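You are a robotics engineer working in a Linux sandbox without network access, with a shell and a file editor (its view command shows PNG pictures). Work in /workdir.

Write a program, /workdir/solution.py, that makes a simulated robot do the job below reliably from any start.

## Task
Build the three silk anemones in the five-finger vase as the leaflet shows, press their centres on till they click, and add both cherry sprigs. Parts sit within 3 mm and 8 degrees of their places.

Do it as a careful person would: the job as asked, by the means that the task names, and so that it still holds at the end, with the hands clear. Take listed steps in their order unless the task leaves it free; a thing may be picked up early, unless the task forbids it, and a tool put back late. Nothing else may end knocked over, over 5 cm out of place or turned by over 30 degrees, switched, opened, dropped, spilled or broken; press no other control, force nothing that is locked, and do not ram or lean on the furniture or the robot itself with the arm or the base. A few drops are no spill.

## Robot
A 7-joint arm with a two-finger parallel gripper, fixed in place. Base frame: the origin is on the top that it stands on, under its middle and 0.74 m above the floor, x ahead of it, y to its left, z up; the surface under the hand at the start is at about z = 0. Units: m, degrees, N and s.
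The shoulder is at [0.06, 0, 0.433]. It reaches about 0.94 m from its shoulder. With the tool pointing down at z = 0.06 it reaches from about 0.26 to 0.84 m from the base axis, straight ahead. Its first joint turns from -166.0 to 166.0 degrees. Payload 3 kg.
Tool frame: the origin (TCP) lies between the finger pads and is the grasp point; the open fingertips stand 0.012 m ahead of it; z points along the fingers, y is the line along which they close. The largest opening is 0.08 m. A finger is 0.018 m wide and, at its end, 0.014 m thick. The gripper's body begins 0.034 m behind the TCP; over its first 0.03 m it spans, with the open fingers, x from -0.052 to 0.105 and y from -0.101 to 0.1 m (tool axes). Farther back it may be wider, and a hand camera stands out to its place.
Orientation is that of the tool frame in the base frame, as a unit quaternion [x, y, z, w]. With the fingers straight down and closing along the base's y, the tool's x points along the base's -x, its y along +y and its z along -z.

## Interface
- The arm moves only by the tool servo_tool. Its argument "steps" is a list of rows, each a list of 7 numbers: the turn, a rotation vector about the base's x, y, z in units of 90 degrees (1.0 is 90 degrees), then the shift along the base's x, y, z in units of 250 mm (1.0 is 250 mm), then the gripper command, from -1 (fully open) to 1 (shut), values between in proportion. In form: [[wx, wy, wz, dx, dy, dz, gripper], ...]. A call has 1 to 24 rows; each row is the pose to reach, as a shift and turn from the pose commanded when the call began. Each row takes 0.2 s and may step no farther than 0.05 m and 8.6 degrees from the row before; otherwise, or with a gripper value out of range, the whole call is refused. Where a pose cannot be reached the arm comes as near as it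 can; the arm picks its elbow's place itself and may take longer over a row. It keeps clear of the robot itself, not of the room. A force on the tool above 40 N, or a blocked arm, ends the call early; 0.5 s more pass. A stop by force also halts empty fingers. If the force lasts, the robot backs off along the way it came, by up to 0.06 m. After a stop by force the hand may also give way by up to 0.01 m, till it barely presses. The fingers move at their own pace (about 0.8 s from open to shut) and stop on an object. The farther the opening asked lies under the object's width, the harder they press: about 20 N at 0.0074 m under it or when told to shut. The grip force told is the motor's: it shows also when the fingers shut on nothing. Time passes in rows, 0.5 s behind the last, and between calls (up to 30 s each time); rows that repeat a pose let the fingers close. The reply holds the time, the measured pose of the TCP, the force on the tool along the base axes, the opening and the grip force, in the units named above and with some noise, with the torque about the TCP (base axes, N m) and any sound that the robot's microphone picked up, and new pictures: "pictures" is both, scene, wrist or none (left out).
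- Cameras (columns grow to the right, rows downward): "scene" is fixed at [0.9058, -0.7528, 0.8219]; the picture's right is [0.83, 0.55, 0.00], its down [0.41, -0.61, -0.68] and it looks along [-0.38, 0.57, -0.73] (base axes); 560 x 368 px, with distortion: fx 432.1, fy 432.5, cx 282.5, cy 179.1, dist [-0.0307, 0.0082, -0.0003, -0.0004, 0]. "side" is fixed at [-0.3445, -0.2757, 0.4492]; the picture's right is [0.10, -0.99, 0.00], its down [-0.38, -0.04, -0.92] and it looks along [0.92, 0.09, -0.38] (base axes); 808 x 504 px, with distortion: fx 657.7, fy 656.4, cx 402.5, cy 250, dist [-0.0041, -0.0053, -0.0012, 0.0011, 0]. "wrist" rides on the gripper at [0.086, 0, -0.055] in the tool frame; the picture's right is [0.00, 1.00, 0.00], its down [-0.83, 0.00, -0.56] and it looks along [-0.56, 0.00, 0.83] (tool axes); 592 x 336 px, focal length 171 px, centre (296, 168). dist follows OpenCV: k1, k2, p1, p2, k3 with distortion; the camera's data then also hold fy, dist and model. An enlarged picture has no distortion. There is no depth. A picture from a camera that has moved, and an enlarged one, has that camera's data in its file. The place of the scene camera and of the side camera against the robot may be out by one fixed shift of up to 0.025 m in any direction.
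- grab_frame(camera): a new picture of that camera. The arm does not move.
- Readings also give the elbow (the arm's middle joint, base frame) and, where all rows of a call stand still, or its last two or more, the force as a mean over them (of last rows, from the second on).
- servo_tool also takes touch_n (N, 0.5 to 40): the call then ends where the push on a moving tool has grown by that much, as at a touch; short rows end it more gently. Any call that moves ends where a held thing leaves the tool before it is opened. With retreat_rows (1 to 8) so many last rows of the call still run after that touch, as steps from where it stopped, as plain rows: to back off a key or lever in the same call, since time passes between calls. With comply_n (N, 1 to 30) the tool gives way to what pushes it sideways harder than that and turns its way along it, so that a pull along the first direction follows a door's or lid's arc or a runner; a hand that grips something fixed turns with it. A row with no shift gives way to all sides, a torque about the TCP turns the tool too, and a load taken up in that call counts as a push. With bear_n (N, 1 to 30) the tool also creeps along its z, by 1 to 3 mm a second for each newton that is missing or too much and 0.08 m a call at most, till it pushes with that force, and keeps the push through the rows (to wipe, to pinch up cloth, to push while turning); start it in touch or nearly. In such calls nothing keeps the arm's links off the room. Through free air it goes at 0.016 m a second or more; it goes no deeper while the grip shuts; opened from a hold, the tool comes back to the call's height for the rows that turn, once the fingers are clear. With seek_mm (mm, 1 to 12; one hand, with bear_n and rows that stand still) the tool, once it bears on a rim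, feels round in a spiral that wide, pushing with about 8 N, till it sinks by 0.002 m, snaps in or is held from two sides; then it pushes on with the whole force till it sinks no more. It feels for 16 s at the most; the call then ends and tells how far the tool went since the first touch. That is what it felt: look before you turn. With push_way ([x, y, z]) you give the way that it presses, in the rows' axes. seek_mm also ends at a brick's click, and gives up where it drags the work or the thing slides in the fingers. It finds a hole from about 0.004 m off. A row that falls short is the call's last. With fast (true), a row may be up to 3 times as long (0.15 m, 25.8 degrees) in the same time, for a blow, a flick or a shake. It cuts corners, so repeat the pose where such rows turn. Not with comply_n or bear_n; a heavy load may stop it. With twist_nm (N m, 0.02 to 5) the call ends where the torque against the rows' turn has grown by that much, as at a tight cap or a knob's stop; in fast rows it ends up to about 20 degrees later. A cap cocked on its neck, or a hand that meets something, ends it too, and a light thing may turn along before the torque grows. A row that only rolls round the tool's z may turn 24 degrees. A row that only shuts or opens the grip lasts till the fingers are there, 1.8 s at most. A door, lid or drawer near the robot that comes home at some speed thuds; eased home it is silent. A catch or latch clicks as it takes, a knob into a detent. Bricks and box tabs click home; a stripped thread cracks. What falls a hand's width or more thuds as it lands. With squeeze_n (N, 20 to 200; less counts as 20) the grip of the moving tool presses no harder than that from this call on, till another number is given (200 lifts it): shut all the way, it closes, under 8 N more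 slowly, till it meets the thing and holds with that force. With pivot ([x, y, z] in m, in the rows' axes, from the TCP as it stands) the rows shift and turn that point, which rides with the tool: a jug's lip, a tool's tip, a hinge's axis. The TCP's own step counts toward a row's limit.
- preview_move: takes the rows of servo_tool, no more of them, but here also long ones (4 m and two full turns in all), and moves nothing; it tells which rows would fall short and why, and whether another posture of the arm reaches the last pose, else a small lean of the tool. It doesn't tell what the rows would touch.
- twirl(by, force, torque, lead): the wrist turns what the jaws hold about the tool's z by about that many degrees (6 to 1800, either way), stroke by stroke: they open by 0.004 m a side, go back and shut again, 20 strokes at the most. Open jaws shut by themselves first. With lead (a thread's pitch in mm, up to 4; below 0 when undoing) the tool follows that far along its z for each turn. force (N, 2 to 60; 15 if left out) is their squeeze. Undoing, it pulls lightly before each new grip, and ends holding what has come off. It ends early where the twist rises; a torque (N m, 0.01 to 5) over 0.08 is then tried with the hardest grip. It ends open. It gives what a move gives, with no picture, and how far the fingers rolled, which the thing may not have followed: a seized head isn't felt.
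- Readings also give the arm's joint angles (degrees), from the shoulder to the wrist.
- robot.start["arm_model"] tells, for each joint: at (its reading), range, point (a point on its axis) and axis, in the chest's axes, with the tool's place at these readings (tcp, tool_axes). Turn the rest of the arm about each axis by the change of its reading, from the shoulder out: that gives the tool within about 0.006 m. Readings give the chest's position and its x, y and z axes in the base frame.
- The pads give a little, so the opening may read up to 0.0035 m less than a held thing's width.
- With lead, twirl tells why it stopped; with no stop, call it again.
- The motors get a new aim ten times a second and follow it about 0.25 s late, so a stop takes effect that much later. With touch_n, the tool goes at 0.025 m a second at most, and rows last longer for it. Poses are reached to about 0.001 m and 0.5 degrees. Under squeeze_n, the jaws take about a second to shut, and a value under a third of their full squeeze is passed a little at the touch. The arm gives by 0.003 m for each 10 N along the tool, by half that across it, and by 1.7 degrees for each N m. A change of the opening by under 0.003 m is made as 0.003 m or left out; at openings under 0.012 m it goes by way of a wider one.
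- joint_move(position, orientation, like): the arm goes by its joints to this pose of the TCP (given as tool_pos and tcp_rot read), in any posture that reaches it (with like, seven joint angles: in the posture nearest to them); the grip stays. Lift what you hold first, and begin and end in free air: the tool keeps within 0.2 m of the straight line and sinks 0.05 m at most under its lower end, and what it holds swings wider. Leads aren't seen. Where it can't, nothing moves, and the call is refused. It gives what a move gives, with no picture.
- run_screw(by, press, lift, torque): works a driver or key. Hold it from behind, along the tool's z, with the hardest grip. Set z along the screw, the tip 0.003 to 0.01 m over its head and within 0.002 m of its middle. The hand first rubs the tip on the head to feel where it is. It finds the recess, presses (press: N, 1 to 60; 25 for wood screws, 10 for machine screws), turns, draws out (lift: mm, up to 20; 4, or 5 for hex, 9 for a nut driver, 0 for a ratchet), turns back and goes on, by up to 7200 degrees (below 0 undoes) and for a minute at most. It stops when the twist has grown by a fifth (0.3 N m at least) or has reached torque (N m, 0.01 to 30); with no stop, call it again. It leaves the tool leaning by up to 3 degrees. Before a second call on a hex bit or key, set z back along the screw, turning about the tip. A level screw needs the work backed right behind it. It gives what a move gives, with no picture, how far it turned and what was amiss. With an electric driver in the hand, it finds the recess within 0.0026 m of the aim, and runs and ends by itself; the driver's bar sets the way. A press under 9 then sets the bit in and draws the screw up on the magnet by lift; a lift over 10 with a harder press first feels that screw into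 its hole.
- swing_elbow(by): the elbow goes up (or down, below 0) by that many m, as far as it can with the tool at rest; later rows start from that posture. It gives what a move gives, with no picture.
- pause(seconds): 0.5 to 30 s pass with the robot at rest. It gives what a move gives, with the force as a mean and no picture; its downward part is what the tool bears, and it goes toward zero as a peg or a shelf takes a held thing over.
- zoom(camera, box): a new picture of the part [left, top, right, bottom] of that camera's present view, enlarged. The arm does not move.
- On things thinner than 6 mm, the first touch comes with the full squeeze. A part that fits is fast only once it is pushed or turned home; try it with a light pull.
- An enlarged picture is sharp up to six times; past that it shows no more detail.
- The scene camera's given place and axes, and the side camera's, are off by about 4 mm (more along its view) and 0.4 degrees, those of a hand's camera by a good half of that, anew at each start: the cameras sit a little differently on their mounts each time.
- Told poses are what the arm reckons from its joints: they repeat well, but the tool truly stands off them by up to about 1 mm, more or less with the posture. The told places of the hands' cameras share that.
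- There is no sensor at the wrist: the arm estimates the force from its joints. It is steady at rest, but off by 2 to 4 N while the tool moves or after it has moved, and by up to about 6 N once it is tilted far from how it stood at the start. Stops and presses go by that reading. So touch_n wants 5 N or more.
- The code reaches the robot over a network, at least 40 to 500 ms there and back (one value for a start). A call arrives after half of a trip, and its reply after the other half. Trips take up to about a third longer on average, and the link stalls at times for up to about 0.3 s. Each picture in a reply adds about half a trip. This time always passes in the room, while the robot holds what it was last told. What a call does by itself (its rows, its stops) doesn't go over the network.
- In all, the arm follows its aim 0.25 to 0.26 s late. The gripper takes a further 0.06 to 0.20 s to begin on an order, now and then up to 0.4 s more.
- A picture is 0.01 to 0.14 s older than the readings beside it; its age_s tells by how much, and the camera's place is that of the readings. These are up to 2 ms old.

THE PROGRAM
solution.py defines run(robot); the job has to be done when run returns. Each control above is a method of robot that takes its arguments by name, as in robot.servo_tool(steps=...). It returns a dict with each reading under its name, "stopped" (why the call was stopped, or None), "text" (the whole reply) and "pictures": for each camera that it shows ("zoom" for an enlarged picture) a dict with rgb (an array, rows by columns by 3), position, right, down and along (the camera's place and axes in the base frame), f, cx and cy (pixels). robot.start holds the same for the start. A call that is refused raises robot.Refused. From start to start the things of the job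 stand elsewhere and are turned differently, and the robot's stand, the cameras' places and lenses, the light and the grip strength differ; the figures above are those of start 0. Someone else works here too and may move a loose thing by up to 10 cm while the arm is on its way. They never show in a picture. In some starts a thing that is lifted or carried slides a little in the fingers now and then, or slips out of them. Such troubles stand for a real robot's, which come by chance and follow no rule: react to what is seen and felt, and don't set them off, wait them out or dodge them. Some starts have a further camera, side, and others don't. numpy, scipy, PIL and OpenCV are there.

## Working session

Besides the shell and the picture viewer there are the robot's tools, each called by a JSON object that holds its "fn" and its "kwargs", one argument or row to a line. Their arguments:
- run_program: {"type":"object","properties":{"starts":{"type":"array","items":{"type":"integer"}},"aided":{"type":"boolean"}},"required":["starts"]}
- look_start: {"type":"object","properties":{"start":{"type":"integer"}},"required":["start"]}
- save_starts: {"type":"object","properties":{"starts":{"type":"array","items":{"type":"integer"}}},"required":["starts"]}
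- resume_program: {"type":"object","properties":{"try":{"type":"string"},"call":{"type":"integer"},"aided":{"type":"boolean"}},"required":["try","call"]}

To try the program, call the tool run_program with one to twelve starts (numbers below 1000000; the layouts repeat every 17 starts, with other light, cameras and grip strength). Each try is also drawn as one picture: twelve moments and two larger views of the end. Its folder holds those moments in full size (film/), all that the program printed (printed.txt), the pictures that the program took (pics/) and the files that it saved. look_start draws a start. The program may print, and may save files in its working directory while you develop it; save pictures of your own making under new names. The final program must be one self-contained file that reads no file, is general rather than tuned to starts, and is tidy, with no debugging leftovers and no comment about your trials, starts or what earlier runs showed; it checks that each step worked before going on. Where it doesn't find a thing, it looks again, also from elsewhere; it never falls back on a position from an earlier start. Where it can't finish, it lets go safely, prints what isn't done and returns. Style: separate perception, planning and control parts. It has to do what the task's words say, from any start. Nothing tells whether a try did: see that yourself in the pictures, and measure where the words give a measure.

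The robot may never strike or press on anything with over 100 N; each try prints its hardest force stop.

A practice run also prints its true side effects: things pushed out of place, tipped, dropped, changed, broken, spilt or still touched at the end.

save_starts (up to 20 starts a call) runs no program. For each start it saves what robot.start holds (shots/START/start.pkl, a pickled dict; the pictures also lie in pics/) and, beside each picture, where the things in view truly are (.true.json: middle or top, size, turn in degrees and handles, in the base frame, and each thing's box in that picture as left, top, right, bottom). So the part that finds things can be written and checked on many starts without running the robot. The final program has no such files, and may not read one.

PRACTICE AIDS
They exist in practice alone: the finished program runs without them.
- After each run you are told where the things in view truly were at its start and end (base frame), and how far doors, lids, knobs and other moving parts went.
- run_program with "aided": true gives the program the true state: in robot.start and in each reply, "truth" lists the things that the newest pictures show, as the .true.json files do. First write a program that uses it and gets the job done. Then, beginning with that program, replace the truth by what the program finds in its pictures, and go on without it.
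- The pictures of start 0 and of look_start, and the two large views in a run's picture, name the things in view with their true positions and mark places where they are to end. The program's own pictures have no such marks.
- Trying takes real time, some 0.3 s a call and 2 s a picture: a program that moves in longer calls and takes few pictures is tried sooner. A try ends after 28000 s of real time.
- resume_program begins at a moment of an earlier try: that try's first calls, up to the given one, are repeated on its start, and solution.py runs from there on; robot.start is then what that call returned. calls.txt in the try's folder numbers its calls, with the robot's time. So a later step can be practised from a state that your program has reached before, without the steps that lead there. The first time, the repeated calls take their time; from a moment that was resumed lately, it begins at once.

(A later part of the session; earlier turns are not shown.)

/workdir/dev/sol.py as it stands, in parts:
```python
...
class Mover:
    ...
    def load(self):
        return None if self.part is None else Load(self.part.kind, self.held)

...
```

View /workdir/runs/103_start1040/film.png

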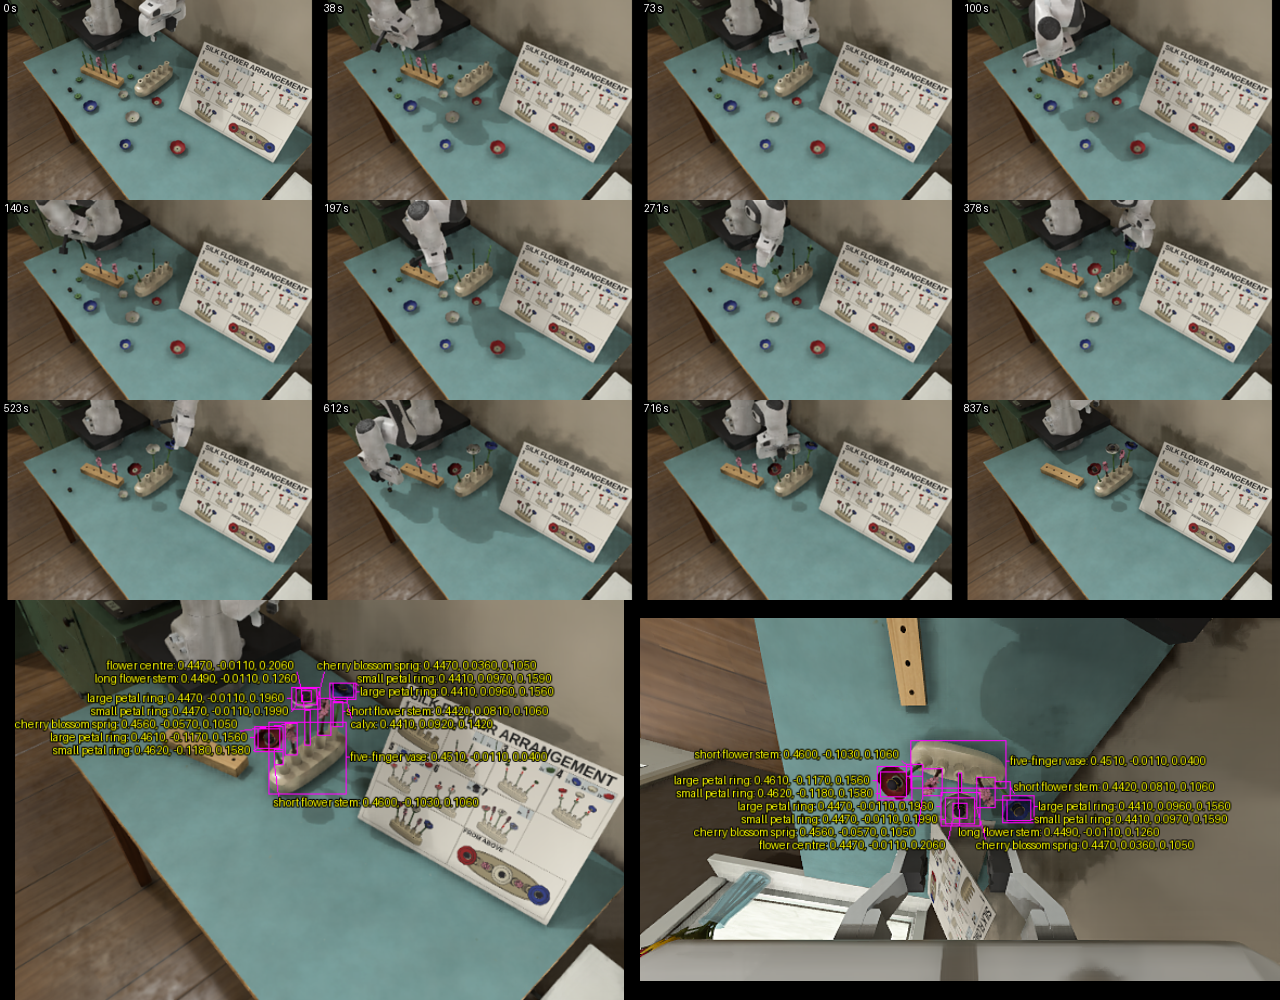

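```bash
cd /workdir; cat dev/src/46_lookout.py; cat dev/dbg.py; cat dev/rep.py | head -60
```

```text
# ======================================================================================
# Control: looking
# ======================================================================================

class Lookout:
    """Takes the hand's camera to where things can be seen, and keeps the scene up to date."""

    def __init__(self, mover):
        self.mover, self.arm, self.planner, self.scene = mover, mover.arm, mover.planner, mover.scene
        self.overviews = 0

    def look_at(self, part, margin, below=0.0):
        kind, spot = part.kind, part.spot
        return self.arm.look(np.vstack([circle(spot.at(height), spot.axis, kind.radius + margin, 8)
                                        for height in (part.sunk - margin / 2 - below, kind.height + margin / 2)]))

    def from_sides(self, target, distance, shot, count=2, slants=(25, 15, 35), yaws=YAWS[::2], costs=0.0):
        """Pictures of the target, each from another side."""
        space, pictures, costs = self.mover.space(), [], np.zeros(len(yaws)) + costs
        for _ in range(count + 1):
            plans = (self.planner.view(space, target, distance + farther, yaws, steep, self.arm.q, self.arm.opening,
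                                       self.mover.load, costs)
                     for farther, steep in ((0, slants), (0.06, (*slants, 45)), (0.13, (*slants, 45))))
            plan = len(pictures) < count and next(filter(None, plans), None)
            if not plan:
                break
            if self.mover.reach(plan, space):
                pictures.append(shot())
            costs += 20 * np.maximum(heading(yaws) @ unit(plan.ready.R[:, 0] * [-1, -1, 0]) - 0.3, 0)
        return pictures

    # ---- the table as a whole ----

    def overview(self):
        """Pictures of the whole table from high above, from other places than the last time."""
        table, arm, pictures = self.scene.table, self.arm, []
        if self.scene.known:
            space = self.mover.space()
        else:
            self.mover.rise(0.33)
            space = self.mover.unknown_space()
        outward = np.sign(table.along @ (table.middle - self.mover.kin.shoulder))
        under = ((0.5, 0.3), (0.7, 0.5), (0.35, 0.1))[self.overviews % 3]
        self.overviews += 1
        for place in np.array([(0, 1), (1, 1), (1, -1), (0, -1), (-1, -1), (-1, 1)]) * outward:
            target = table.share(*(place * [0.6, 0.5]))
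            plan = self.planner.overhead(space, table.share(*(place * under)), target, table.along * outward,
                                         arm.q, arm.opening, self.mover.load)
            if self.mover.reach(plan, space):
                pictures.append(arm.look_ahead(target))
        if not pictures:
            raise Trouble("the arm can't get above the table")
        return pictures

    def survey(self, first_pictures):
        """Find the table and all that stands on it."""
        scene, arm = self.scene, self.arm
        scene.table = find_table(first_pictures) or find_table(arm.look_from_afar())
        if scene.table is None:
            raise Trouble("the table isn't to be seen")
        for _ in range(4):
            pictures = self.overview()
            arm.cast = np.median([picture.own_cast() for picture in pictures], 0)
            scene.table = find_table(pictures) or scene.table
            self.note_fixtures(pictures)
            if scene.known and self.locate_vase(calibrate=True):
                break
        else:
            raise Trouble("the vase, the rack and the leaflet aren't all to be seen")
        self.note_fixtures([picture.correct(arm.camera_error) for picture in pictures], keep_vase=True)
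        scene.loose += find_loose(pictures, scene.table, scene.screens())
        self.look_at_rack()

    def note_fixtures(self, pictures, keep_vase=False):
        scene = self.scene
        scene.leaflet = find_leaflet(pictures, scene.table) or scene.leaflet
        vase = None if keep_vase else find_vase(pictures, scene.table)
        if vase is not None:
            scene.move_vase(vase)
        rack = find_rack(pictures, scene.table, scene.vase)
        if rack is not None and (scene.rack is None or rack.apart(scene.rack) > 0.012):
            scene.loose = [part for part in scene.loose if not part.sunk] + [
                Part(LONG_STEM, "", rack.hole(index), Rack.DEPTH) for index in range(len(Rack.HOLES))]
        scene.rack = rack or scene.rack

    def look_again(self, doubt_vase=False):
        """A new overview; whatever has moved is noted anew or forgotten. Returns its pictures."""
        scene = self.scene
        pictures = self.overview()
        vase = find_vase(pictures, scene.table)
        moved = vase is not None and vase.apart(scene.vase) > 0.012
        self.note_fixtures(pictures, keep_vase=not moved)
        scene.loose = [part for part in scene.loose if not shows_gone(part, pictures)]
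        if (moved or doubt_vase) and not self.locate_vase():
            self.locate_vase()
        return pictures

    def locate_vase(self, calibrate=False):
        """Measure the vase from several sides, and with it how the hand's camera sits; whether all views agree."""
        scene, arm, vase = self.scene, self.arm, self.scene.vase
        turns = np.radians(np.arange(0, 360, 15))
        pictures = self.from_sides(vase.mouth(2).foot, 0.15 if calibrate else 0.27,
                                   lambda: arm.look(vase.spheres()[-70:, :3]), 4 if calibrate else 2, (35, 25, 15),
                                   vase.yaw + np.pi / 4 + turns, 0.5 * np.abs(np.sin(2 * turns)))
        if not pictures:
            return False
        vase, fit = fit_vase(vase, pictures, 0.012, np.array([0.003] * 3 + [0.12] * 3) * calibrate,
                             [tube for tube, stack in enumerate(scene.stacks) if stack],
                             scene.screens([vase] + [part for part in scene.loose if not part.colour]))
        if min(fit.supports) < 0.35 or any(bare_views(pictures, vase.mouth(tube).foot) for tube in (0, 4)):
            return False
        arm.camera_error = fit.camera_error
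        scene.move_vase(vase)
        return True

    def look_at_rack(self):
        """Note anew what stands in the rack."""
        scene, rack = self.scene, self.scene.rack
        corners = rack.place([(along, 0, height) for along in (-0.11, 0.11) for height in (0.0, 0.17)])
        turns = np.radians([side + turn_ for side in (90, 270) for turn_ in (0, -20, 20, -40, 40)])
        pictures = self.from_sides(corners.mean(0), 0.27, lambda: self.arm.look(corners), 1, (40, 30),
                                   rack.yaw + turns, np.abs(np.cos(turns)))
        if pictures:
            scene.loose = [part for part in scene.loose if not part.sunk] + find_racked(pictures, rack)

    # ---- a part that has gone astray ----

    def find(self, kind, colour, near=None):
        """Look for one more such part: in the rack, round a place, then all over the table."""
        scene, arm, tried = self.scene, self.arm, []
        count = len(scene.stock(kind, colour))
        looks = [self.look_again, self.look_again]
        if near is not None:
            near = near * [1, 1, 0]
            looks.insert(0, lambda: self.from_sides(near, 0.33, lambda: arm.look_ahead(near), slants=(10, 20, 30)))
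        for look in looks:
            if kind in RODS:
                self.look_at_rack()
            if len(scene.stock(kind, colour)) > count:
                return True
            places = stray_places(kind, colour, look(), scene.table, scene.screens())
            for place in [place for place in places
                          if all(np.linalg.norm(place - other) > 0.008 for other in tried)][:3]:
                tried.append(place)
                if self.examine(kind, colour, place):
                    return True
        return False

    def look_in_vase(self, tube, seated):
        """Look for a part that has left the hand near its seat: it may sit there, or lie on the flower."""
        scene, stack = self.scene, self.scene.stacks[tube]
        blockers = scene.screens(stack + [scene.vase])
        stack.append(seated)     # the hand keeps clear of it while it looks
        try:
            pictures = self.from_sides(seated.spot.at(seated.kind.height), 0.15, lambda: self.look_at(seated, 0.018))
        finally:
            stack.pop()
        perched = pictures and stack and fit_perched(seated, pictures, blockers)
        if perched:
            scene.loose.append(perched)
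        elif pictures and sits_home(seated, stack, pictures, blockers):
            stack.append(seated)

    def examine(self, kind, colour, place):
        """Look closely at a place; whether a part lies there that wasn't known."""
        scene, target = self.scene, place + UP * 0.008
        distance, size = (0.24, 0.1) if kind in RODS else (0.19, kind.radius + 0.025)
        pictures = self.from_sides(target, distance, lambda: self.arm.look(circle(target, UP, size, 8)))
        if pictures and kind not in RODS:
            place = next((other for other in stray_places(kind, colour, pictures, scene.table, scene.screens())
                          if np.linalg.norm(other - place) < 0.03), place)
        part = pictures and fit_fallen(kind, colour, resting_spots(kind, place, pictures), pictures, scene.screens())
        if not part or any(np.linalg.norm(part.middle - other.middle) < 0.008 for other in scene.stock(kind, colour)):
            return False
        scene.loose.append(part)
        return True

    # ---- close looks from where the hand is ----

    def measure(self, part, radius):
        """Look at a part that rests on the table or in the rack; whether it is there, as far as that shows."""
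        picture, upright = self.look_at(part, radius), part.spot.axis[2] > 0.9
        spot, fit = fit_resting(part, picture, radius, self.scene.screens([part]))
        if fit.support >= (SURE if upright else 0.3) and fit.visible > 0.1:
            part.spot = spot
            return True
        if part.kind is SPRIG:
            return blossoms_show(picture, part.spot)
        return radius < 0.005 and (fit.support > 0.25 or fit.visible <= 0.1)

    def confirm(self, part):
        """Measure a part from two sides on which nothing hides it."""
        shown = self.from_sides(part.middle, 0.15 + part.kind.height / 2, lambda: self.measure(part, 0.012))
        if not (shown and all(shown)):
            raise Missing(part, part.middle)

    def measure_held(self):
        """Look at the held part: how far it has moved in the fingers, None if it can't be made out."""
        mover, part, before = self.mover, self.mover.part, self.mover.held
        part.spot, part.sunk = before.in_base(self.arm.pose), 0.0
        picture = self.look_at(part, 0.008, 0.025 if part.kind in RODS else 0.0)
        spot, fit = fit_held(part, picture, self.scene.screens([self.scene.vase]))
        if fit.support < (0.3 if part.kind in RODS else SURE):
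            return None
        part.spot, mover.held = spot, spot.in_tool(self.arm.pose)
        return np.linalg.norm(mover.held.foot - before.foot) + 0.03 * np.linalg.norm(mover.held.axis - before.axis)

    def measure_entry(self, tube):
        """Look at the mouth or the pin that the held part goes to; None if its place shows without it."""
        scene, stack, entry = self.scene, self.scene.stacks[tube], self.scene.entry(tube)
        blockers = np.vstack([scene.screens(stack + [scene.vase]), self.mover.part.spheres()])
        if not stack:
            spot, fit = fit_mouth(entry, [self.arm.look(circle(entry.foot, entry.axis, 0.025, 8))], 0.005, blockers)
            return entry if fit.visible < 0.1 else spot if fit.support > 0.3 else None
        picture = self.arm.look(np.vstack([circle(entry.at(z), entry.axis, 0.018, 8) for z in (0.004, -0.035)]))
        fit = fit_pin(stack, [picture], 0.005, blockers)
        if fit.support <= 0.3:
            return None
        scene.move_stack(tube, fit.move)
        return scene.entry(tube)

    def still_holds(self, tube, depth):
        """Whether the held part, this deep under its entry, is still where it was in the fingers."""
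        scene, part = self.scene, self.mover.part
        shown = replace(part, spot=self.mover.held.in_base(self.arm.pose), sunk=max(depth, 0.0) * (part.kind in RODS))
        picture = self.look_at(shown, 0.025 if part.kind in RODS else 0.008)
        return still_held(shown, picture, scene.screens(scene.stacks[tube] + [scene.vase]))

    def sees_home(self, tube, part):
        """Whether the part shows at its seat."""
        scene, stack = self.scene, self.scene.stacks[tube]
        return sits_home(part, stack, [self.look_at(part, 0.01)], scene.screens(stack + [scene.vase]))


# ---------------- development hooks ----------------
import pickle as _pk, time as _t, traceback as _tb, re as _re, sys as _sys
np.set_printoptions(precision=2, suppress=True, linewidth=200)
_N = {'pic': 0, 'call': -1, 'job': None}
_LOG = open('log.txt', 'w')
def _log(*a): print(f"[{_N['call']}]", *a, file=_LOG, flush=True)
_zoom0 = Arm._zoom
def _zoom1(self, *a):
    p = _zoom0(self, *a); _N['pic'] += 1; _N['call'] += 1; p.n = _N['pic']
    d = dict(p.data); d['rgb'] = cv2.imencode('.png', np.asarray(d['rgb']))[1]
    _pk.dump((d, p.tool.p, p.tool.R, p.opening, p.error, p.cast), open(f"p{p.n:03d}.pkl", 'wb'))
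    return p
Arm._zoom = _zoom1
_read0 = Arm._read
def _read1(self, r):
    _read0(self, r); _N['call'] += 1; _N['truth'] = r.get('truth') or _N.get('truth')
    t = r['text']
    t = _re.sub('the force on the tool changed by as much.*', 'TOUCH', t)
    rest = [l for l in t.split('\n') if not _re.match(r'(stops so far|joints allow|mean force|clock|tool_pos|tcp_rot|contact_force|moment|grip_width|gripper_force|joint angles|elbow|chest)', l) and l.strip()]
    if rest and _N['call'] > 0: _log('   ~', ' | '.join(rest)[:260], 'F', self.force)
Arm._read = _read1
_run0 = Fit.run
def _run1(self, radius):
    _run0(self, radius)
    who = _sys._getframe(1).f_code.co_name + '<' + _sys._getframe(2).f_code.co_name
    x = self.x * self.spread
    _log('  fit', who, [getattr(p, 'n', 0) for p in self.pictures], 'sup %.2f vis %.2f' % (self.support, self.visible), x[:3] * 1e3, np.degrees(x[3:6]), *([np.round(self.supports, 2)] if len(self.pictures) > 1 else []), *((x[6:9] * 1e3, np.degrees(x[9:])) if self.spread[6:].any() else ()))
    for p in self.pictures:
        im = p.rgb.copy()
        for e in self._edges(p):
            for u, v in p.project(e.points): cv2.circle(im, (int(u), int(v)), 0, (255, 0, 255) if e.rough else (255, 255, 0), -1)
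        cv2.putText(im, f"{getattr(p, 'n', 0)} {who} {self.support:.2f}", (4, 328), 0, 0.5, (255, 255, 0), 1)
        cv2.imwrite(f"f{getattr(p, 'n', 0):03d}.png", im[:, :, ::-1])
    return self
Fit.run = _run1
def _wrap(name, before=None, after=None):
    cls = next((c for c in (Job, Lookout, Mover) if hasattr(c, name)), None)
    f = getattr(cls, name)
    def g(self, *a, **k):
        if before: _log(name, before(self, *a, **k))
        try: r = f(self, *a, **k)
        except Trouble as e:
            if not getattr(e, 'seen', 0): _log('!!', name, type(e).__name__, e); e.seen = 1
            raise
        out = after and after(self, r)
        if out: _log(*((out,) if out.startswith('!!') else (name, '->', out)))
        return r
    setattr(cls, name, g)
def _state(self, step):
    _pk.dump(_dump(self), open(f"state{_N['call']:04d}.pkl", 'wb'))
    return f"{step.tube} {step.kind.name} {step.colour} cpu {_t.process_time():.0f}"
def _dump(j):
    s = j.scene
    P = lambda p: (p.kind.name, p.colour, p.spot.foot, p.spot.axis, p.sunk)
    return dict(table=vars(s.table), **{k: getattr(s, k) and (getattr(s, k).middle, getattr(s, k).yaw) for k in ('vase', 'rack', 'leaflet')},
                loose=[P(p) for p in s.loose], stacks=[[P(p) for p in st] for st in s.stacks], err=j.arm.camera_error, q=j.arm.q, cast=j.arm.cast)
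_wrap('do_step', _state, lambda j, r: r and f"!! GAVE UP {r}")
_loose = lambda j, r: '; '.join(f"{p} {(p.spot.foot[:2]*1e3).round()}" + ('' if p.spot.axis[2] > 0.9 else f" ax {p.spot.axis.round(1)}") for p in j.scene.loose)
_wrap('survey', None, lambda j, r: _loose(j, r) + f" vase {j.scene.vase}")
_wrap('pick', lambda j, p, plan, *a: f"{p} {p.spot.foot*1e3} pitch {pitch_of(p.spot.in_tool(plan.work)):.0f} cost {plan.cost:.2f} q {np.degrees(plan.q).round()}", lambda j, r: j.mover.held and f"w {j.arm.opening*1e3:.1f} held {j.mover.held.foot*1e3} {j.mover.held.axis}")
_wrap('measure_held', None, lambda j, r: '!! held not seen' if r is None else ('!! slid ' if r > 0.004 else '') + f"{r*1e3:.1f} w {j.arm.opening*1e3:.1f} held {j.mover.held.foot*1e3} {j.mover.held.axis}")
_wrap('set_down', lambda j: f"!! {j.mover.part}")
for _n in ('place', 'press', 'travel', 'take', 'check_hold', 'bring', 'shift', 'overview'): _wrap(_n)
for _n in ('measure_entry', 'still_holds', 'sees_home', 'insert', 'release', 'locate_vase', 'reach'): _wrap(_n, None, lambda j, r, n=_n: not r and f"!! {n} false")
_wrap('find', lambda j, k, c, near=None: f"!! {c} {k.name} {near}", lambda j, r: f"{r}"); _wrap('look_again', lambda j, **k: '!!', _loose)
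_wrap('examine', lambda j, k, c, place: place * 1e3)
_runjob = run
class _Proxy:
    def __init__(s, r): s.r = r
    def __getattr__(s, n):
        f = getattr(s.r, n)
        if n in ('start', 'Refused'): return f
        def g(**k):
            try: out = f(**k)
            except s.r.Refused as e:
                _log('REFUSED', n, str(e)[:60], np.round(k.get('like', 0))); raise
            if n in ('grab_frame', 'preview_move'): _N['call'] += 1
            if n == 'servo_tool' and _N.get('last'):
                a, b = _N['last'], out
                de, dp = (np.linalg.norm(np.subtract(a[x], b[x])) for x in ('elbow', 'tool_pos'))
                if de > dp + 0.04: _log('   !! elbow swung', round(de, 3), round(dp, 3), np.round(a['joint angles']), np.round(b['joint angles']))
            if 'elbow' in out: _N['last'] = {x: out[x] for x in ('elbow', 'tool_pos', 'joint angles')}
            if n == 'joint_move':
                d = np.array(out['joint angles']) - k['like']
                if np.abs(d[[1, 3, 5]]).max() > 8 or np.abs(d).max() > 30: _log('   posture off', np.round(k['like']), np.round(d))
            return out
        return g
def run(robot):
    try: _runjob(_Proxy(robot))
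    except Exception: _log(_tb.format_exc()[-1500:]); print('EXC', _tb.format_exc()[-60:])
_ff = fit_fallen
def fit_fallen(kind, *a):
    f = _ff(kind, *a); _log("FALLEN", kind.name, f and (f.middle * 1000, f.spot.axis)); return f
_fp = fit_perched
def fit_perched(seated, *a):
    f = _fp(seated, *a); _log("!! PERCHED", seated.kind.name, f and ((f.middle - seated.middle) * 1000, f.spot.axis)); return f
"""rep.py run... : short report of events in the runs' logs"""
import sys,glob,re
for r in sys.argv[1:]:
  for d in sorted(glob.glob(f'/workdir/runs/{int(r):03d}_*' if r.isdigit() else f'/workdir/runs/{r}')):
    L=open(d+'/log.txt').read().split('\n'); step=''; out=[]; low=[]; last=None
    for l in L:
        m=re.match(r'\[(\d+)\] (.*)',l)
        if not m: continue
        n,t=m.groups(); t=t.strip()
        if t.startswith('do_step '): step=t[8:].split(' cpu')[0]; continue
        bad='!!' in t or t.startswith(('FALLEN','Traceback','posture off')) or ('heard' in t and 'snap' not in t) or (t.startswith('~') and 'TOUCH' not in t and 'snap' not in t)
        if t.startswith('DEPTH'):
            v=[float(x) for x in re.findall(r'-?\d+\.\d+',t)]; bad=v[1]-v[0]>2.5
        if t.startswith('PRESS'): bad=not t.startswith(('PRESS 12','PRESS 16'))
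        m=re.match(r'fit (\S+) (\[.*?\]) sup (\S+)',t)
        if m and float(m[3])<0.45 and not re.search('fit_held|fit_fallen',m[1]): low.append(f"{m[1].replace('fit_','').replace('measure','m').replace('part<','')}{m[2]}{m[3]}")
        if bad:
            t=re.sub(r' +',' ',t.replace('!! ','').replace('; the commanded pose is now the measured one',''))[:90]
            if step!=last: out.append(f"\n  {step}:"); last=step
            out.append(f" [{n}] {t};")
    print(d.split('/')[-1], '' if 'Traceback' not in '\n'.join(L) else L[-3][:120], ''.join(out))
    if low: print('  low:',' '.join(low))
```

```bash
cd /workdir; cat > dev/lean.py <<'E'
import glob,pickle,numpy as np,sys
np.set_printoptions(precision=1,suppress=True,linewidth=220)
for d in sorted(glob.glob('/workdir/runs/*')):
    if int(d.split('/')[-1][:3])<int(sys.argv[1]): continue
    fs=sorted(glob.glob(d+'/state*.pkl'))
    if len(fs)<15: continue
    out=[]
    for f in fs:
        s=pickle.load(open(f,'rb'))
        st=s['stacks'][2]
        if not st or s['vase'] is None: continue
        n,c,foot,axis,sunk=st[0]
        tip=foot+axis*0.154
        out.append(np.linalg.norm((tip-s['vase'][0])[:2])*1e3)
    print(d.split('/')[-1],np.array(out)[[4,7,10,13,-1]] if len(out)>14 else np.array(out), '<<<' if max(out)>2 else '')
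E
python3 dev/lean.py 60; grep -n "def move_stack" -A16 dev/src/*.py | cut -d- -f3- ; grep -n "def fit_pin" -A28 dev/src/*.py | cut -d- -f3-
```

```text
063_start133 [0.  0.9 0.9 0.7 0.9] 
063_start134 [0.  0.4 0.8 0.5 0.3] 
063_start135 [0.  0.4 0.8 0.6 0.6] 
063_start136 [0.  0.5 0.2 0.5 0.7] 
063_start137 [0.  0.2 0.4 0.2 0.3] 
063_start138 [0.  0.7 0.3 0.5 0.4] 
063_start139 [0.  0.4 0.2 0.7 0.5] 
063_start140 [0.  0.4 0.5 0.2 0.3] 
063_start141 [0.  0.  0.6 0.3 0.3] 
063_start142 [0.  0.1 0.7 0.7 0.6] 
063_start144 [0.  0.8 0.4 0.5 0.7] 
065_start145 [0.  0.7 0.4 0.3 0.4] 
065_start146 [0.  0.3 0.3 0.8 0.4] 
065_start147 [0.  0.6 0.3 0.2 0.5] 
065_start148 [0.  0.8 0.1 0.7 0.5] 
065_start149 [0.  0.5 0.3 0.3 0.3] 
065_start150 [0.  1.1 0.9 0.8 0.8] 
065_start151 [0.  0.5 0.6 1.2 0.6] 
065_start152 [0.  0.3 0.7 0.9 0.5] 
065_start153 [0.  0.5 0.6 0.9 0.6] 
065_start154 [0.  0.4 0.4 0.2 0.3] 
065_start155 [0.  0.4 0.3 0.3 0.3] 
065_start156 [0.  0.7 0.6 0.9 0.4] 
068_start157 [0.  0.1 0.6 0.4 0.1] 
068_start158 [0.  0.2 0.4 0.2 0.4] 
068_start159 [0.  0.6 0.5 0.3 1.6] 
068_start160 [0.  0.6 0.7 0.6 0.8] 
068_start162 [0.  0.3 0.2 0.3 0.4] 
068_start163 [0.  0.6 0.2 1.3 0.7] 
068_start164 [0.  0.1 0.1 0.4 0.1] 
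068_start165 [0.  0.9 1.3 1.2 0.8] 
068_start166 [0.  0.4 0.8 0.6 0.6] 
068_start167 [0.  1.3 1.  1.  1.1] 
068_start168 [0.  0.9 0.9 0.5 0.6] 
070_start169 [0.  0.6 1.7 0.9 0.6] 
070_start170 [0.  0.5 0.2 0.8 0.4] 
070_start171 [0.  0.4 0.1 0.3 0.1] 
070_start173 [0.  0.1 0.9 0.5 0.5] 
070_start174 [0.  0.4 0.2 0.6 0.6] 
070_start175 [0.  0.5 0.2 0.8 0.5] 
070_start176 [0.  0.6 0.4 0.2 0.9] 
070_start177 [0.  0.5 0.5 0.6 0.8] 
070_start178 [0.  0.4 0.2 0.4 0.6] 
070_start179 [0.  0.1 0.3 0.5 0.9] 
070_start180 [0.  0.3 0.4 1.7 0.3] 
073_start169 [0.  0.4 0.3 0.2 0.5] 
073_start172 [0.  0.4 0.5 0.4 0.3] 
073_start181 [0.  1.  0.5 0.1 0.4] 
073_start182 [0.  0.2 0.2 4.1 3.9] <<<
073_start183 [0.  2.5 2.5 2.7 2.7] <<<
073_start185 [0.  0.5 1.1 0.5 0.6] 
073_start186 [0.  0.7 0.7 0.3 0.1] 
073_start187 [0.  0.5 0.1 0.3 3.6] <<<
073_start188 [0.  0.1 0.8 0.9 0.7] 
073_start189 [0.  0.2 0.4 0.4 0.4] 
073_start190 [0.  0.3 0.4 0.5 0.4] 
074_start183 [0.  0.7 1.1 0.9 3.7] <<<
074_start184 [0.  0.6 0.3 0.6 0.4] 
074_start191 [0.  0.2 0.5 0.2 0. ] 
074_start192 [0.  0.2 0.4 0.1 0.1] 
074_start193 [0.  0.  0.  0.  0.  0.6 0.6 0.6 0.  0.  0.3 0.3 0.8 0.8] 
074_start194 [0.  0.4 0.6 0.5 0.6] 
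074_start195 [0.  0.7 0.1 0.3 0.1] 
074_start196 [0.  0.2 0.5 0.5 1. ] 
074_start197 [0.  0.6 0.4 1.  0.6] 
074_start198 [0.  0.4 0.3 0.3 0.7] 
074_start199 [0.  0.4 0.6 0.7 0.3] 
074_start200 [0.  0.5 0.6 0.4 0.4] 
081_start201 [0.  0.5 0.7 0.5 0.6] 
081_start202 [0.  0.1 0.4 0.4 0.4] 
081_start203 [0.  0.4 0.6 0.5 0.7] 
081_start204 [0.  0.7 0.2 0.2 0.3] 
081_start205 [0.  0.6 0.6 0.6 0.6] 
081_start206 [0.  0.4 0.7 0.3 0.6] 
081_start207 [0.  0.3 0.4 0.5 0.3] 
081_start208 [0.  0.5 0.6 0.5 0.9] 
081_start209 [0.  0.3 0.2 0.5 0.7] 
081_start210 [0.  0.2 0.5 0.4 0.9] 
081_start211 [0.  0.4 0.2 0.2 0.2] 
081_start212 [0.  0.7 0.6 0.3 0.6] 
090_start233 [0.  0.7 0.7 0.9 0.4] 
090_start234 [0.  1.2 1.  0.7 0.4] 
090_start235 [0.  0.5 0.7 0.3 0. ] 
090_start236 [0.  0.3 0.7 0.7 0.3] 
090_start237 [0.  0.5 0.3 0.4 0. ] 
090_start238 [0.  0.2 0.6 0.4 0.1] 
090_start239 [0.  0.1 0.3 0.4 0.3] 
090_start240 [0.  0.8 0.2 0.6 0.7] 
090_start241 [0.  0.5 0.8 0.9 0.6] 
090_start242 [0.  0.6 0.4 0.7 0.7] 
090_start243 [0.  0.3 0.3 0.6 0.4] 
090_start244 [0.  0.1 0.5 0.2 0.6] 
091_start245 [0.  0.8 1.3 0.6 0.4] 
091_start246 [0.  0.2 0.4 0.3 0.5] 
091_start247 [0.  0.2 0.2 0.2 0.8] 
091_start248 [0.  0.8 0.1 0.3 0.3] 
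091_start249 [0.  0.3 0.3 0.4 0.3] 
091_start250 [0.  0.3 0.2 0.7 0.3] 
091_start251 [0.  1.  0.4 0.6 0.9] 
091_start252 [0.  0.5 0.4 0.3 0.6] 
091_start253 [0.  0.9 1.  0.4 0.4] 
091_start254 [0.  0.1 0.5 0.5 0.5] 
091_start255 [0.  0.5 0.1 0.6 0.6] 
091_start256 [0.  0.1 0.5 0.8 0.8] 
093_start1028 [0.  0.8 0.3 0.4 1.1] 
dev/src/26_parts.py:378:    def move_stack(self, tube, move):
        for part in self.stacks[tube]:
            part.spot = part.spot.in_base(move)

    def move_vase(self, vase):
        """The vase is the same either way round; it keeps the nearer of the two headings."""
        self.vase = self.vase or vase
        spin = turn(UP * ((vase.yaw - self.vase.yaw + np.pi / 2) % np.pi - np.pi / 2))
        move = Pose(vase.middle - spin @ self.vase.middle, spin)
        self.vase = Vase(vase.middle, self.vase.yaw + rotvec_of(spin)[2])
        for tube in range(5):
            self.move_stack(tube, move)
dev/src/26_parts.py:213:def fit_pin(stack, pictures, radius, blockers=()):
    """Fit the stem by its pin and by the topmost of the parts on it."""
    stem, top = stack[0], stack[-1]

    def edges_of(picture, move):
        spot = stem.spot.in_base(move)
        if top is stem:
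            return part_edges(picture, stem, spot)
        pin = stem.kind.outline[4:]
        low = (top.spot.at(top.kind.rise) - stem.spot.foot) @ stem.spot.axis
        edges = rod_edges(picture, spot, [(pin, 1.0)], low, colour="green")
        return edges + [replace(edge, weight=edge.weight * 0.5).only(~covered(picture, edge.points, spot, pin))
                        for edge in part_edges(picture, top, top.spot.in_base(move))]
    frame = Pose(stem.spot.at(stem.sunk), frame_about(stem.spot.axis))
    spread = [radius / 4, radius / 4, 0.0003, 0.7, 0.7, 0]
    return max((Fit(edges_of, pictures, frame, spread, blockers=blockers).run(reach) for reach in (radius, radius / 3)),
               key=lambda fit: fit.support)


def sits_home(part, stack, pictures, blockers):
    """Whether the pictures show the part at its spot on top of the stack, or in the empty tube."""
    if part.kind is SPRIG:
        return all(blossoms_show(picture, part.spot) for picture in pictures)
    frame = Pose(part.spot.at(part.sunk), frame_about(part.spot.axis))
    if part.kind in STEMS:
        return fit_part(part, pictures, frame, [0.0005, 0.0005, 0.002, 1, 1, 0], 0.006, blockers)[1].support > 0.35
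    stem, bare = stack[0], part.kind is not CENTRE

    def edges_of(picture, move):
```

```bash
cd /workdir; cat dev/mkres.py; cat dev/res.py; cat dev/inj2.py; sed -n 225,262p dev/src/26_parts.py; grep -n "def fit_part" -A14 dev/src/26_parts.py; grep -n "def pressing" -A22 dev/src/34_plans.py; ls runs/073_start182/state*; cat dev/build.sh
```

```text
"""mkres.py run call : solution.py that goes on from the state saved at that call"""
import sys,base64,subprocess,glob,re
run,call=sys.argv[1],int(sys.argv[2])
raw=open(f'/workdir/runs/{run}/state{call:04d}.pkl','rb').read()
open('/workdir/dev/res.py','w').write(f'''
import base64 as _b64
_ST = _pk.loads(_b64.b64decode({base64.b64encode(raw)!r}))
_N['call'] += {call} - 2
def _prep(j):
    st, s = _ST, j.scene
    K = {{k.name: k for k in (LONG_STEM, SHORT_STEM, SPRIG, CALYX, LARGE_RING, SMALL_RING, CENTRE)}}
    s.table = Table(st['table']['middle'], st['table']['yaw'])
    for k, c in (('vase', Vase), ('rack', Rack), ('leaflet', Leaflet)): setattr(s, k, st[k] and c(*st[k]))
    P = lambda p: Part(K[p[0]], p[1], Spot(p[2], p[3]), p[4])
    s.loose = [P(p) for p in st['loose']]; s.stacks = [[P(p) for p in x] for x in st['stacks']]
    j.arm.camera_error, j.arm.cast = st['err'], st['cast']
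    done = [x for x in STEPS if j.placed(x)]; f = j.do_step
    j.do_step = lambda x: None if x in done or {len(sys.argv) > 3} and STEPS.index(x) >= len(done) + {int(sys.argv[3]) if len(sys.argv) > 3 else 0} else f(x)
Job.prepare = _prep
_runjob = lambda robot: Job(_Shim(robot)).run()
''')
subprocess.run('cd /workdir; dev/build.sh dev/dbg.py dev/shim.py dev/res.py '+' '.join(sys.argv[4:]),shell=True)

import base64 as _b64
_ST = _pk.loads(_b64.b64decode(b'gASVcggAAAAAAAB9lCiMBXRhYmxllH2UKIwGbWlkZGxllIwWbnVtcHkuX2NvcmUubXVsdGlhcnJheZSMDF9yZWNvbnN0cnVjdJSTlIwFbnVtcHmUjAduZGFycmF5lJOUSwCFlEMBYpSHlFKUKEsBSwOFlGgHjAVkdHlwZZSTlIwCZjiUiYiHlFKUKEsDjAE8lE5OTkr/////Sv////9LAHSUYolDGDwK16NwPdo/4FG4HoXrsb8AAAAAAAAAAJR0lGKMA3lhd5RoBIwGc2NhbGFylJOUaBNDCAAAAAAAAAAAlIaUUpR1jAR2YXNllGgGaAlLAIWUaAuHlFKUKEsBSwOFlGgTiUMYJmSLBD062T8OOhk2t8zRvwAAAAAAAAAAlHSUYmgaaBNDCPm2quOR9Pg/lIaUUpSGlIwEcmFja5RoBmgJSwCFlGgLh5RSlChLAUsDhZRoE4lDGJ04eIBPr8g/6naajxxdyr8AAAAAAAAAAJR0lGJoGmgTQwgI6R2+Yc0IQJSGlFKUhpSMB2xlYWZsZXSUaAZoCUsAhZRoC4eUUpQoSwFLA4WUaBOJQxhXNcarDTflP9XH4o1Thp8/AAAAAAAAAACUdJRiaBpoE0MIh0MOT+mPGECUhpRSlIaUjAVsb29zZZRdlCgojApsYXJnZSByaW5nlIwEYmx1ZZRoBmgJSwCFlGgLh5RSlChLAUsDhZRoE4lDGIjereDRGto/2jRQ3Htxt78AAAAAAAAAAJR0lGJoBmgJSwCFlGgLh5RSlChLAUsDhZRoE4lDGAAAAAAAAAAAAAAAAAAAAAAAAAAAAADwP5R0lGJHAAAAAAAAAAB0lChoQYwDcmVklGgGaAlLAIWUaAuHlFKUKEsBSwOFlGgTiUMY3wHkRjcU4T9dLZMwzgK+vwAAAAAAAAAAlHSUYmhLRwAAAAAAAAAAdJQojAZjZW50cmWUjARkYXJrlGgGaAlLAIWUaAuHlFKUKEsBSwOFlGgTiUMYHQXYOxZZ3z/rd9xrgHPOvwAAAAAAAAAAlHSUYmhLRwAAAAAAAAAAdJQojApzbWFsbCByaW5nlGhCaAZoCUsAhZRoC4eUUpQoSwFLA4WUaBOJQxhueMjYVo7gP7yvpJd0odW/AAAAAAAAAACUdJRiaEtHAAAAAAAAAAB0lChoQYwFd2hpdGWUaAZoCUsAhZRoC4eUUpQoSwFLA4WUaBOJQxi0ZnwGZk3nP+jpLaPIPsW/AAAAAAAAAACUdJRiaEtHAAAAAAAAAAB0lChoYWhQaAZoCUsAhZRoC4eUUpQoSwFLA4WUaBOJQximdIq6RSTjP4AizA+2q8+/AAAAAAAAAACUdJRiaEtHAAAAAAAAAAB0lCiMBWNhbHl4lIwFZ3JlZW6UaAZoCUsAhZRoC4eUUpQoSwFLA4WUaBOJQxhMX9Bb5Z3NP0tYykabCtK/AAAAAAAAAACUdJRiaEtHAAAAAAAAAAB0lChoYWhpaAZoCUsAhZRoC4eUUpQoSwFLA4WUaBOJQxhMv/zIYoPnPzhHNvFi9dC/AAAAAAAAAACUdJRiaEtHAAAAAAAAAAB0lChoWGhZaAZoCUsAhZRoC4eUUpQoSwFLA4WUaBOJQxhdQ/FLlzXDP5MJy4jidtK/AAAAAAAAAACUdJRiaEtHAAAAAAAAAAB0lChoeGh5aAZoCUsAhZRoC4eUUpQoSwFLA4WUaBOJQxioSu3HOQvBP+LxS/tC7tW/AAAAAAAAAACUdJRiaEtHAAAAAAAAAAB0lChoWGhZaAZoCUsAhZRoC4eUUpQoSwFLA4WUaBOJQxina5cpsPKwPzmfeGEOu9e/AAAAAAAAAACUdJRiaEtHAAAAAAAAAAB0lCiMCWxvbmcgc3RlbZRoeWgGaAlLAIWUaAuHlFKUKEsBSwOFlGgTiUMYEYJLYt9Pzj+NdH8qp5jKv/x+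arx0k3g/lHSUYmhLRz+SbpeNT987dJQojApzaG9ydCBzdGVtlGh5aAZoCUsAhZRoC4eUUpQoSwFLA4WUaBOJQxhqS6N5X9y6P6N70FkH5sm//H5qvHSTeD+UdJRiaEtHP5Jul41P3zt0lChopWh5aAZoCUsAhZRoC4eUUpQoSwFLA4WUaBOJQxgp76Sevw7DP0d5tfSRIcq//H5qvHSTeD+UdJRiaEtHP5Jul41P3zt0lCiMBXNwcmlnlIwEcGlua5RoBmgJSwCFlGgLh5RSlChLAUsDhZRoE4lDGMJlD6I3+NE/MXJkxTHUyr/8fmq8dJN4P5R0lGJoS0c/km6XjU/fO3SUKGi0aLVoBmgJSwCFlGgLh5RSlChLAUsDhZRoE4lDGJ04eIBPr8g/6naajxxdyr/8fmq8dJN4P5R0lGJoS0c/km6XjU/fO3SUKGh4aHloBmgJSwCFlGgLh5RSlChLAUsDhZRoE4lDGFM4zlpcneU/ONkQsI9rr78AAAAAAAAAgJR0lGJoBmgJSwCFlGgLh5RSlChLAUsDhZRoE4lDGAAAAAAAAAAAAAAAAAAAAAAAAAAAAADwP5R0lGJHAAAAAAAAAAB0lGWMBnN0YWNrc5RdlChdlF2UXZRdlF2UZYwDZXJylGgGaAlLAIWUaAuHlFKUKEsBSwaFlGgTiUMwxE00P7tOQD9RmSUBr+ddv1cq3nDvuc6+cEBqDUQdaj/4yoMoQB9pv72/UE/4xWG/lHSUYowBcZRoBmgJSwCFlGgLh5RSlChLAUsHhZRoE4lDOJy1AdhZ1L6/H90Tlz2u5z93icnCVHKFPypD4N790v0/1+VOMa7C0T8z7YJfBFPjPz5hblR4yPA/lHSUYowEY2FzdJRoBmgJSwCFlGgLh5RSlChLAUsDhZRoE4lDGAAAAAAMUIW/AAAAwHQOl78AAAAAAAAAAJR0lGJ1Lg=='))
_N['call'] += 63 - 2
def _prep(j):
    st, s = _ST, j.scene
    K = {k.name: k for k in (LONG_STEM, SHORT_STEM, SPRIG, CALYX, LARGE_RING, SMALL_RING, CENTRE)}
    s.table = Table(st['table']['middle'], st['table']['yaw'])
    for k, c in (('vase', Vase), ('rack', Rack), ('leaflet', Leaflet)): setattr(s, k, st[k] and c(*st[k]))
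    P = lambda p: Part(K[p[0]], p[1], Spot(p[2], p[3]), p[4])
    s.loose = [P(p) for p in st['loose']]; s.stacks = [[P(p) for p in x] for x in st['stacks']]
    j.arm.camera_error, j.arm.cast = st['err'], st['cast']
    done = [x for x in STEPS if j.placed(x)]; f = j.do_step
    j.do_step = lambda x: None if x in done or True and STEPS.index(x) >= len(done) + 1 else f(x)
Job.prepare = _prep
_runjob = lambda robot: Job(_Shim(robot)).run()

_ins = Job.insert
_DONE, _RND = set(), np.random.default_rng()
def _insert(self, tube, entry, depth, wary):
    arm, mover, kind = self.arm, self.mover, self.mover.part.kind
    if kind is SMALL_RING and (tube, kind) not in _DONE:
        _DONE.add((tube, kind))
        level = pose_holding(mover.held, entry, arm.pose.R)
        off = frame_about(entry.axis) @ heading(np.array(_RND.uniform(0, 2 * np.pi))) * _RND.uniform(0.005, 0.013)
        above = level.shifted(off + entry.axis * ((arm.pose.p - level.p) @ entry.axis))
        arm.line(above); arm.line(level.shifted(off + entry.axis * 0.003), step=0.005, touch_n=8)
        _log('!! INJECT', tube, kind.name, off * 1e3)
        arm.grip(open_width(kind)); arm.line(above); arm.slipped = True; mover.check_hold()
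    return _ins(self, tube, entry, depth, wary)
Job.insert = _insert
_ds = Job.do_step
Job.do_step = lambda self, step: None if step.kind in (CENTRE, SPRIG) else _ds(self, step)
                        for edge in part_edges(picture, top, top.spot.in_base(move))]
    frame = Pose(stem.spot.at(stem.sunk), frame_about(stem.spot.axis))
    spread = [radius / 4, radius / 4, 0.0003, 0.7, 0.7, 0]
    return max((Fit(edges_of, pictures, frame, spread, blockers=blockers).run(reach) for reach in (radius, radius / 3)),
               key=lambda fit: fit.support)


def sits_home(part, stack, pictures, blockers):
    """Whether the pictures show the part at its spot on top of the stack, or in the empty tube."""
    if part.kind is SPRIG:
        return all(blossoms_show(picture, part.spot) for picture in pictures)
    frame = Pose(part.spot.at(part.sunk), frame_about(part.spot.axis))
    if part.kind in STEMS:
        return fit_part(part, pictures, frame, [0.0005, 0.0005, 0.002, 1, 1, 0], 0.006, blockers)[1].support > 0.35
    stem, bare = stack[0], part.kind is not CENTRE

    def edges_of(picture, move):
        return [edge.only(~(bare & covered(picture, edge.points, stem.spot, stem.kind.outline[4:])))
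                for edge in part_edges(picture, part, part.spot.in_base(move))]
    aside = 0.0004 * len(pictures)
    fit = Fit(edges_of, pictures, frame, [aside, aside, 0.004, 2, 2, 0], blockers=blockers).run(0.006)
    spot = part.spot.in_base(fit.move)
    height = (spot.foot - part.spot.foot) @ part.spot.axis
    return (fit.support > 0.35 and angle_between(spot.axis, part.spot.axis) < 10
            and (abs(height) < 0.0023 if bare else -0.004 < height < 0.008))


def resting_spots(kind, place, pictures):
    """The ways in which a part that shows at this place may lie there, the likeliest first."""
    if kind in RODS:
        seen_at, test = (0.092, ("bark", 0.005, 0.06)) if kind is SPRIG else (kind.height / 2, ("green", 0.01, 0.11))
        spots = [Spot(place + UP * 0.006 - axis * seen_at, axis) for axis in heading(np.radians(range(0, 360, 4)))]
        evidence = np.array([rod_evidence(pictures, spot, *test) for spot in spots])
        evidence = ndimage.gaussian_filter1d(evidence, 1.5, mode="wrap")
        peaks = np.flatnonzero(evidence == ndimage.maximum_filter1d(evidence, 15, mode="wrap"))
        return [Spot(spots[i].at(slide), spots[i].axis)
                for i in peaks[np.argsort(-evidence[peaks])[:2]] for slide in (0.0, -0.022, 0.022)]
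    tilts, sides = (np.radians([40, 75, 105, 140]), YAWS[::4]) if kind in RINGS else ([np.pi / 2], YAWS[::2])
97:def fit_part(part, pictures, frame, spread, radius, blockers=()):
98-    """Where the pictures show the part, and the fit."""
99-    fit = Fit(lambda picture, move: part_edges(picture, part, part.spot.in_base(move)),
100-              pictures, frame, spread, blockers=blockers).run(radius)
101-    return part.spot.in_base(fit.move), fit
102-
103-
104-def fit_resting(part, picture, radius, blockers):
105-    """Fit a part on the table or in the rack; a rod that has dropped back into its hole may lean there."""
106-    upright = part.spot.axis[2] > 0.9
107-    lean, spin = 1.5 if part.sunk else 0.0, 0.0 if upright else 4.0
108-    frame = Pose(part.spot.at(part.sunk) if upright else part.middle, np.eye(3))
109-
110-    def fit_at(spot):
111-        return fit_part(replace(part, spot=spot), [picture], frame, [radius / 2, radius / 2, 0.0002, lean, lean, spin],
259:    def pressing(self, space, top, near):
260-        """The shut fingertips over a top, and on it."""
261-        for pitch in (0, -10, 10, -20, 20, -30, 30):
262-            R = tool_rotation(YAWS, pitch, top.axis)
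263-            work = Pose(top.at(-0.009) + R[:, :, 2] * -0.021, R)
264-            ready = work.shifted(top.axis * 0.04)
265-            gaps = np.minimum(space.hand_gap(ready, 0.0), space.hand_gap(work, 0.0))
266-            costs = 3 * crowding(gaps, 0.015) + 3 * crowding(self._sight(space, ready, top.at(0.004)), 0.008)
267-            plan = self._best(space, ready, work, np.where(gaps > 0.002, costs, np.inf), 0.0, near)
268-            if plan:
269-                return plan
270-        return None
271-
272-    def _regrasp_cost(self, space, kind, spot, near):
273-        """How hard it will be to take a part, once it has toppled from this spot, from the side of its top."""
274-        part = Part(kind, "", resting(kind, spot.at(kind.height / 2), unit(spot.axis * [1, 1, 0])))
275-        plan = self.grasp(space, part, min(grasps_of(part), key=lambda grasp: abs(pitch_of(grasp.held) - 42)), near)
276-        return min(plan.cost, 12) if plan else 12
277-
278-    def setting_down(self, space, table, kind, held, near):
279-        """The held part over a free place well inside the table, and as low there as the hand goes."""
280-        pitch, here = release_pitch(kind, held), self.kin.forward(near).p
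281-        up, load = up_in_tool(pitch), Load(kind, held)
runs/073_start182/state0023.pkl
runs/073_start182/state0060.pkl
runs/073_start182/state0103.pkl
runs/073_start182/state0143.pkl
runs/073_start182/state0177.pkl
runs/073_start182/state0218.pkl
runs/073_start182/state0257.pkl
runs/073_start182/state0300.pkl
runs/073_start182/state0333.pkl
runs/073_start182/state0367.pkl
runs/073_start182/state0399.pkl
runs/073_start182/state0438.pkl
runs/073_start182/state0586.pkl
runs/073_start182/state0621.pkl
runs/073_start182/state0665.pkl
runs/073_start182/state0709.pkl
runs/073_start182/state0743.pkl
#!/bin/bash
# build.sh [extra files appended]  -> solution.py ; dev/sol.py is the same without extras
cd /workdir; cat dev/src/[0-9]*.py > dev/sol.py; cat dev/sol.py "$@" > solution.py; python3 -c "import ast;ast.parse(open('/workdir/solution.py').read())"
```

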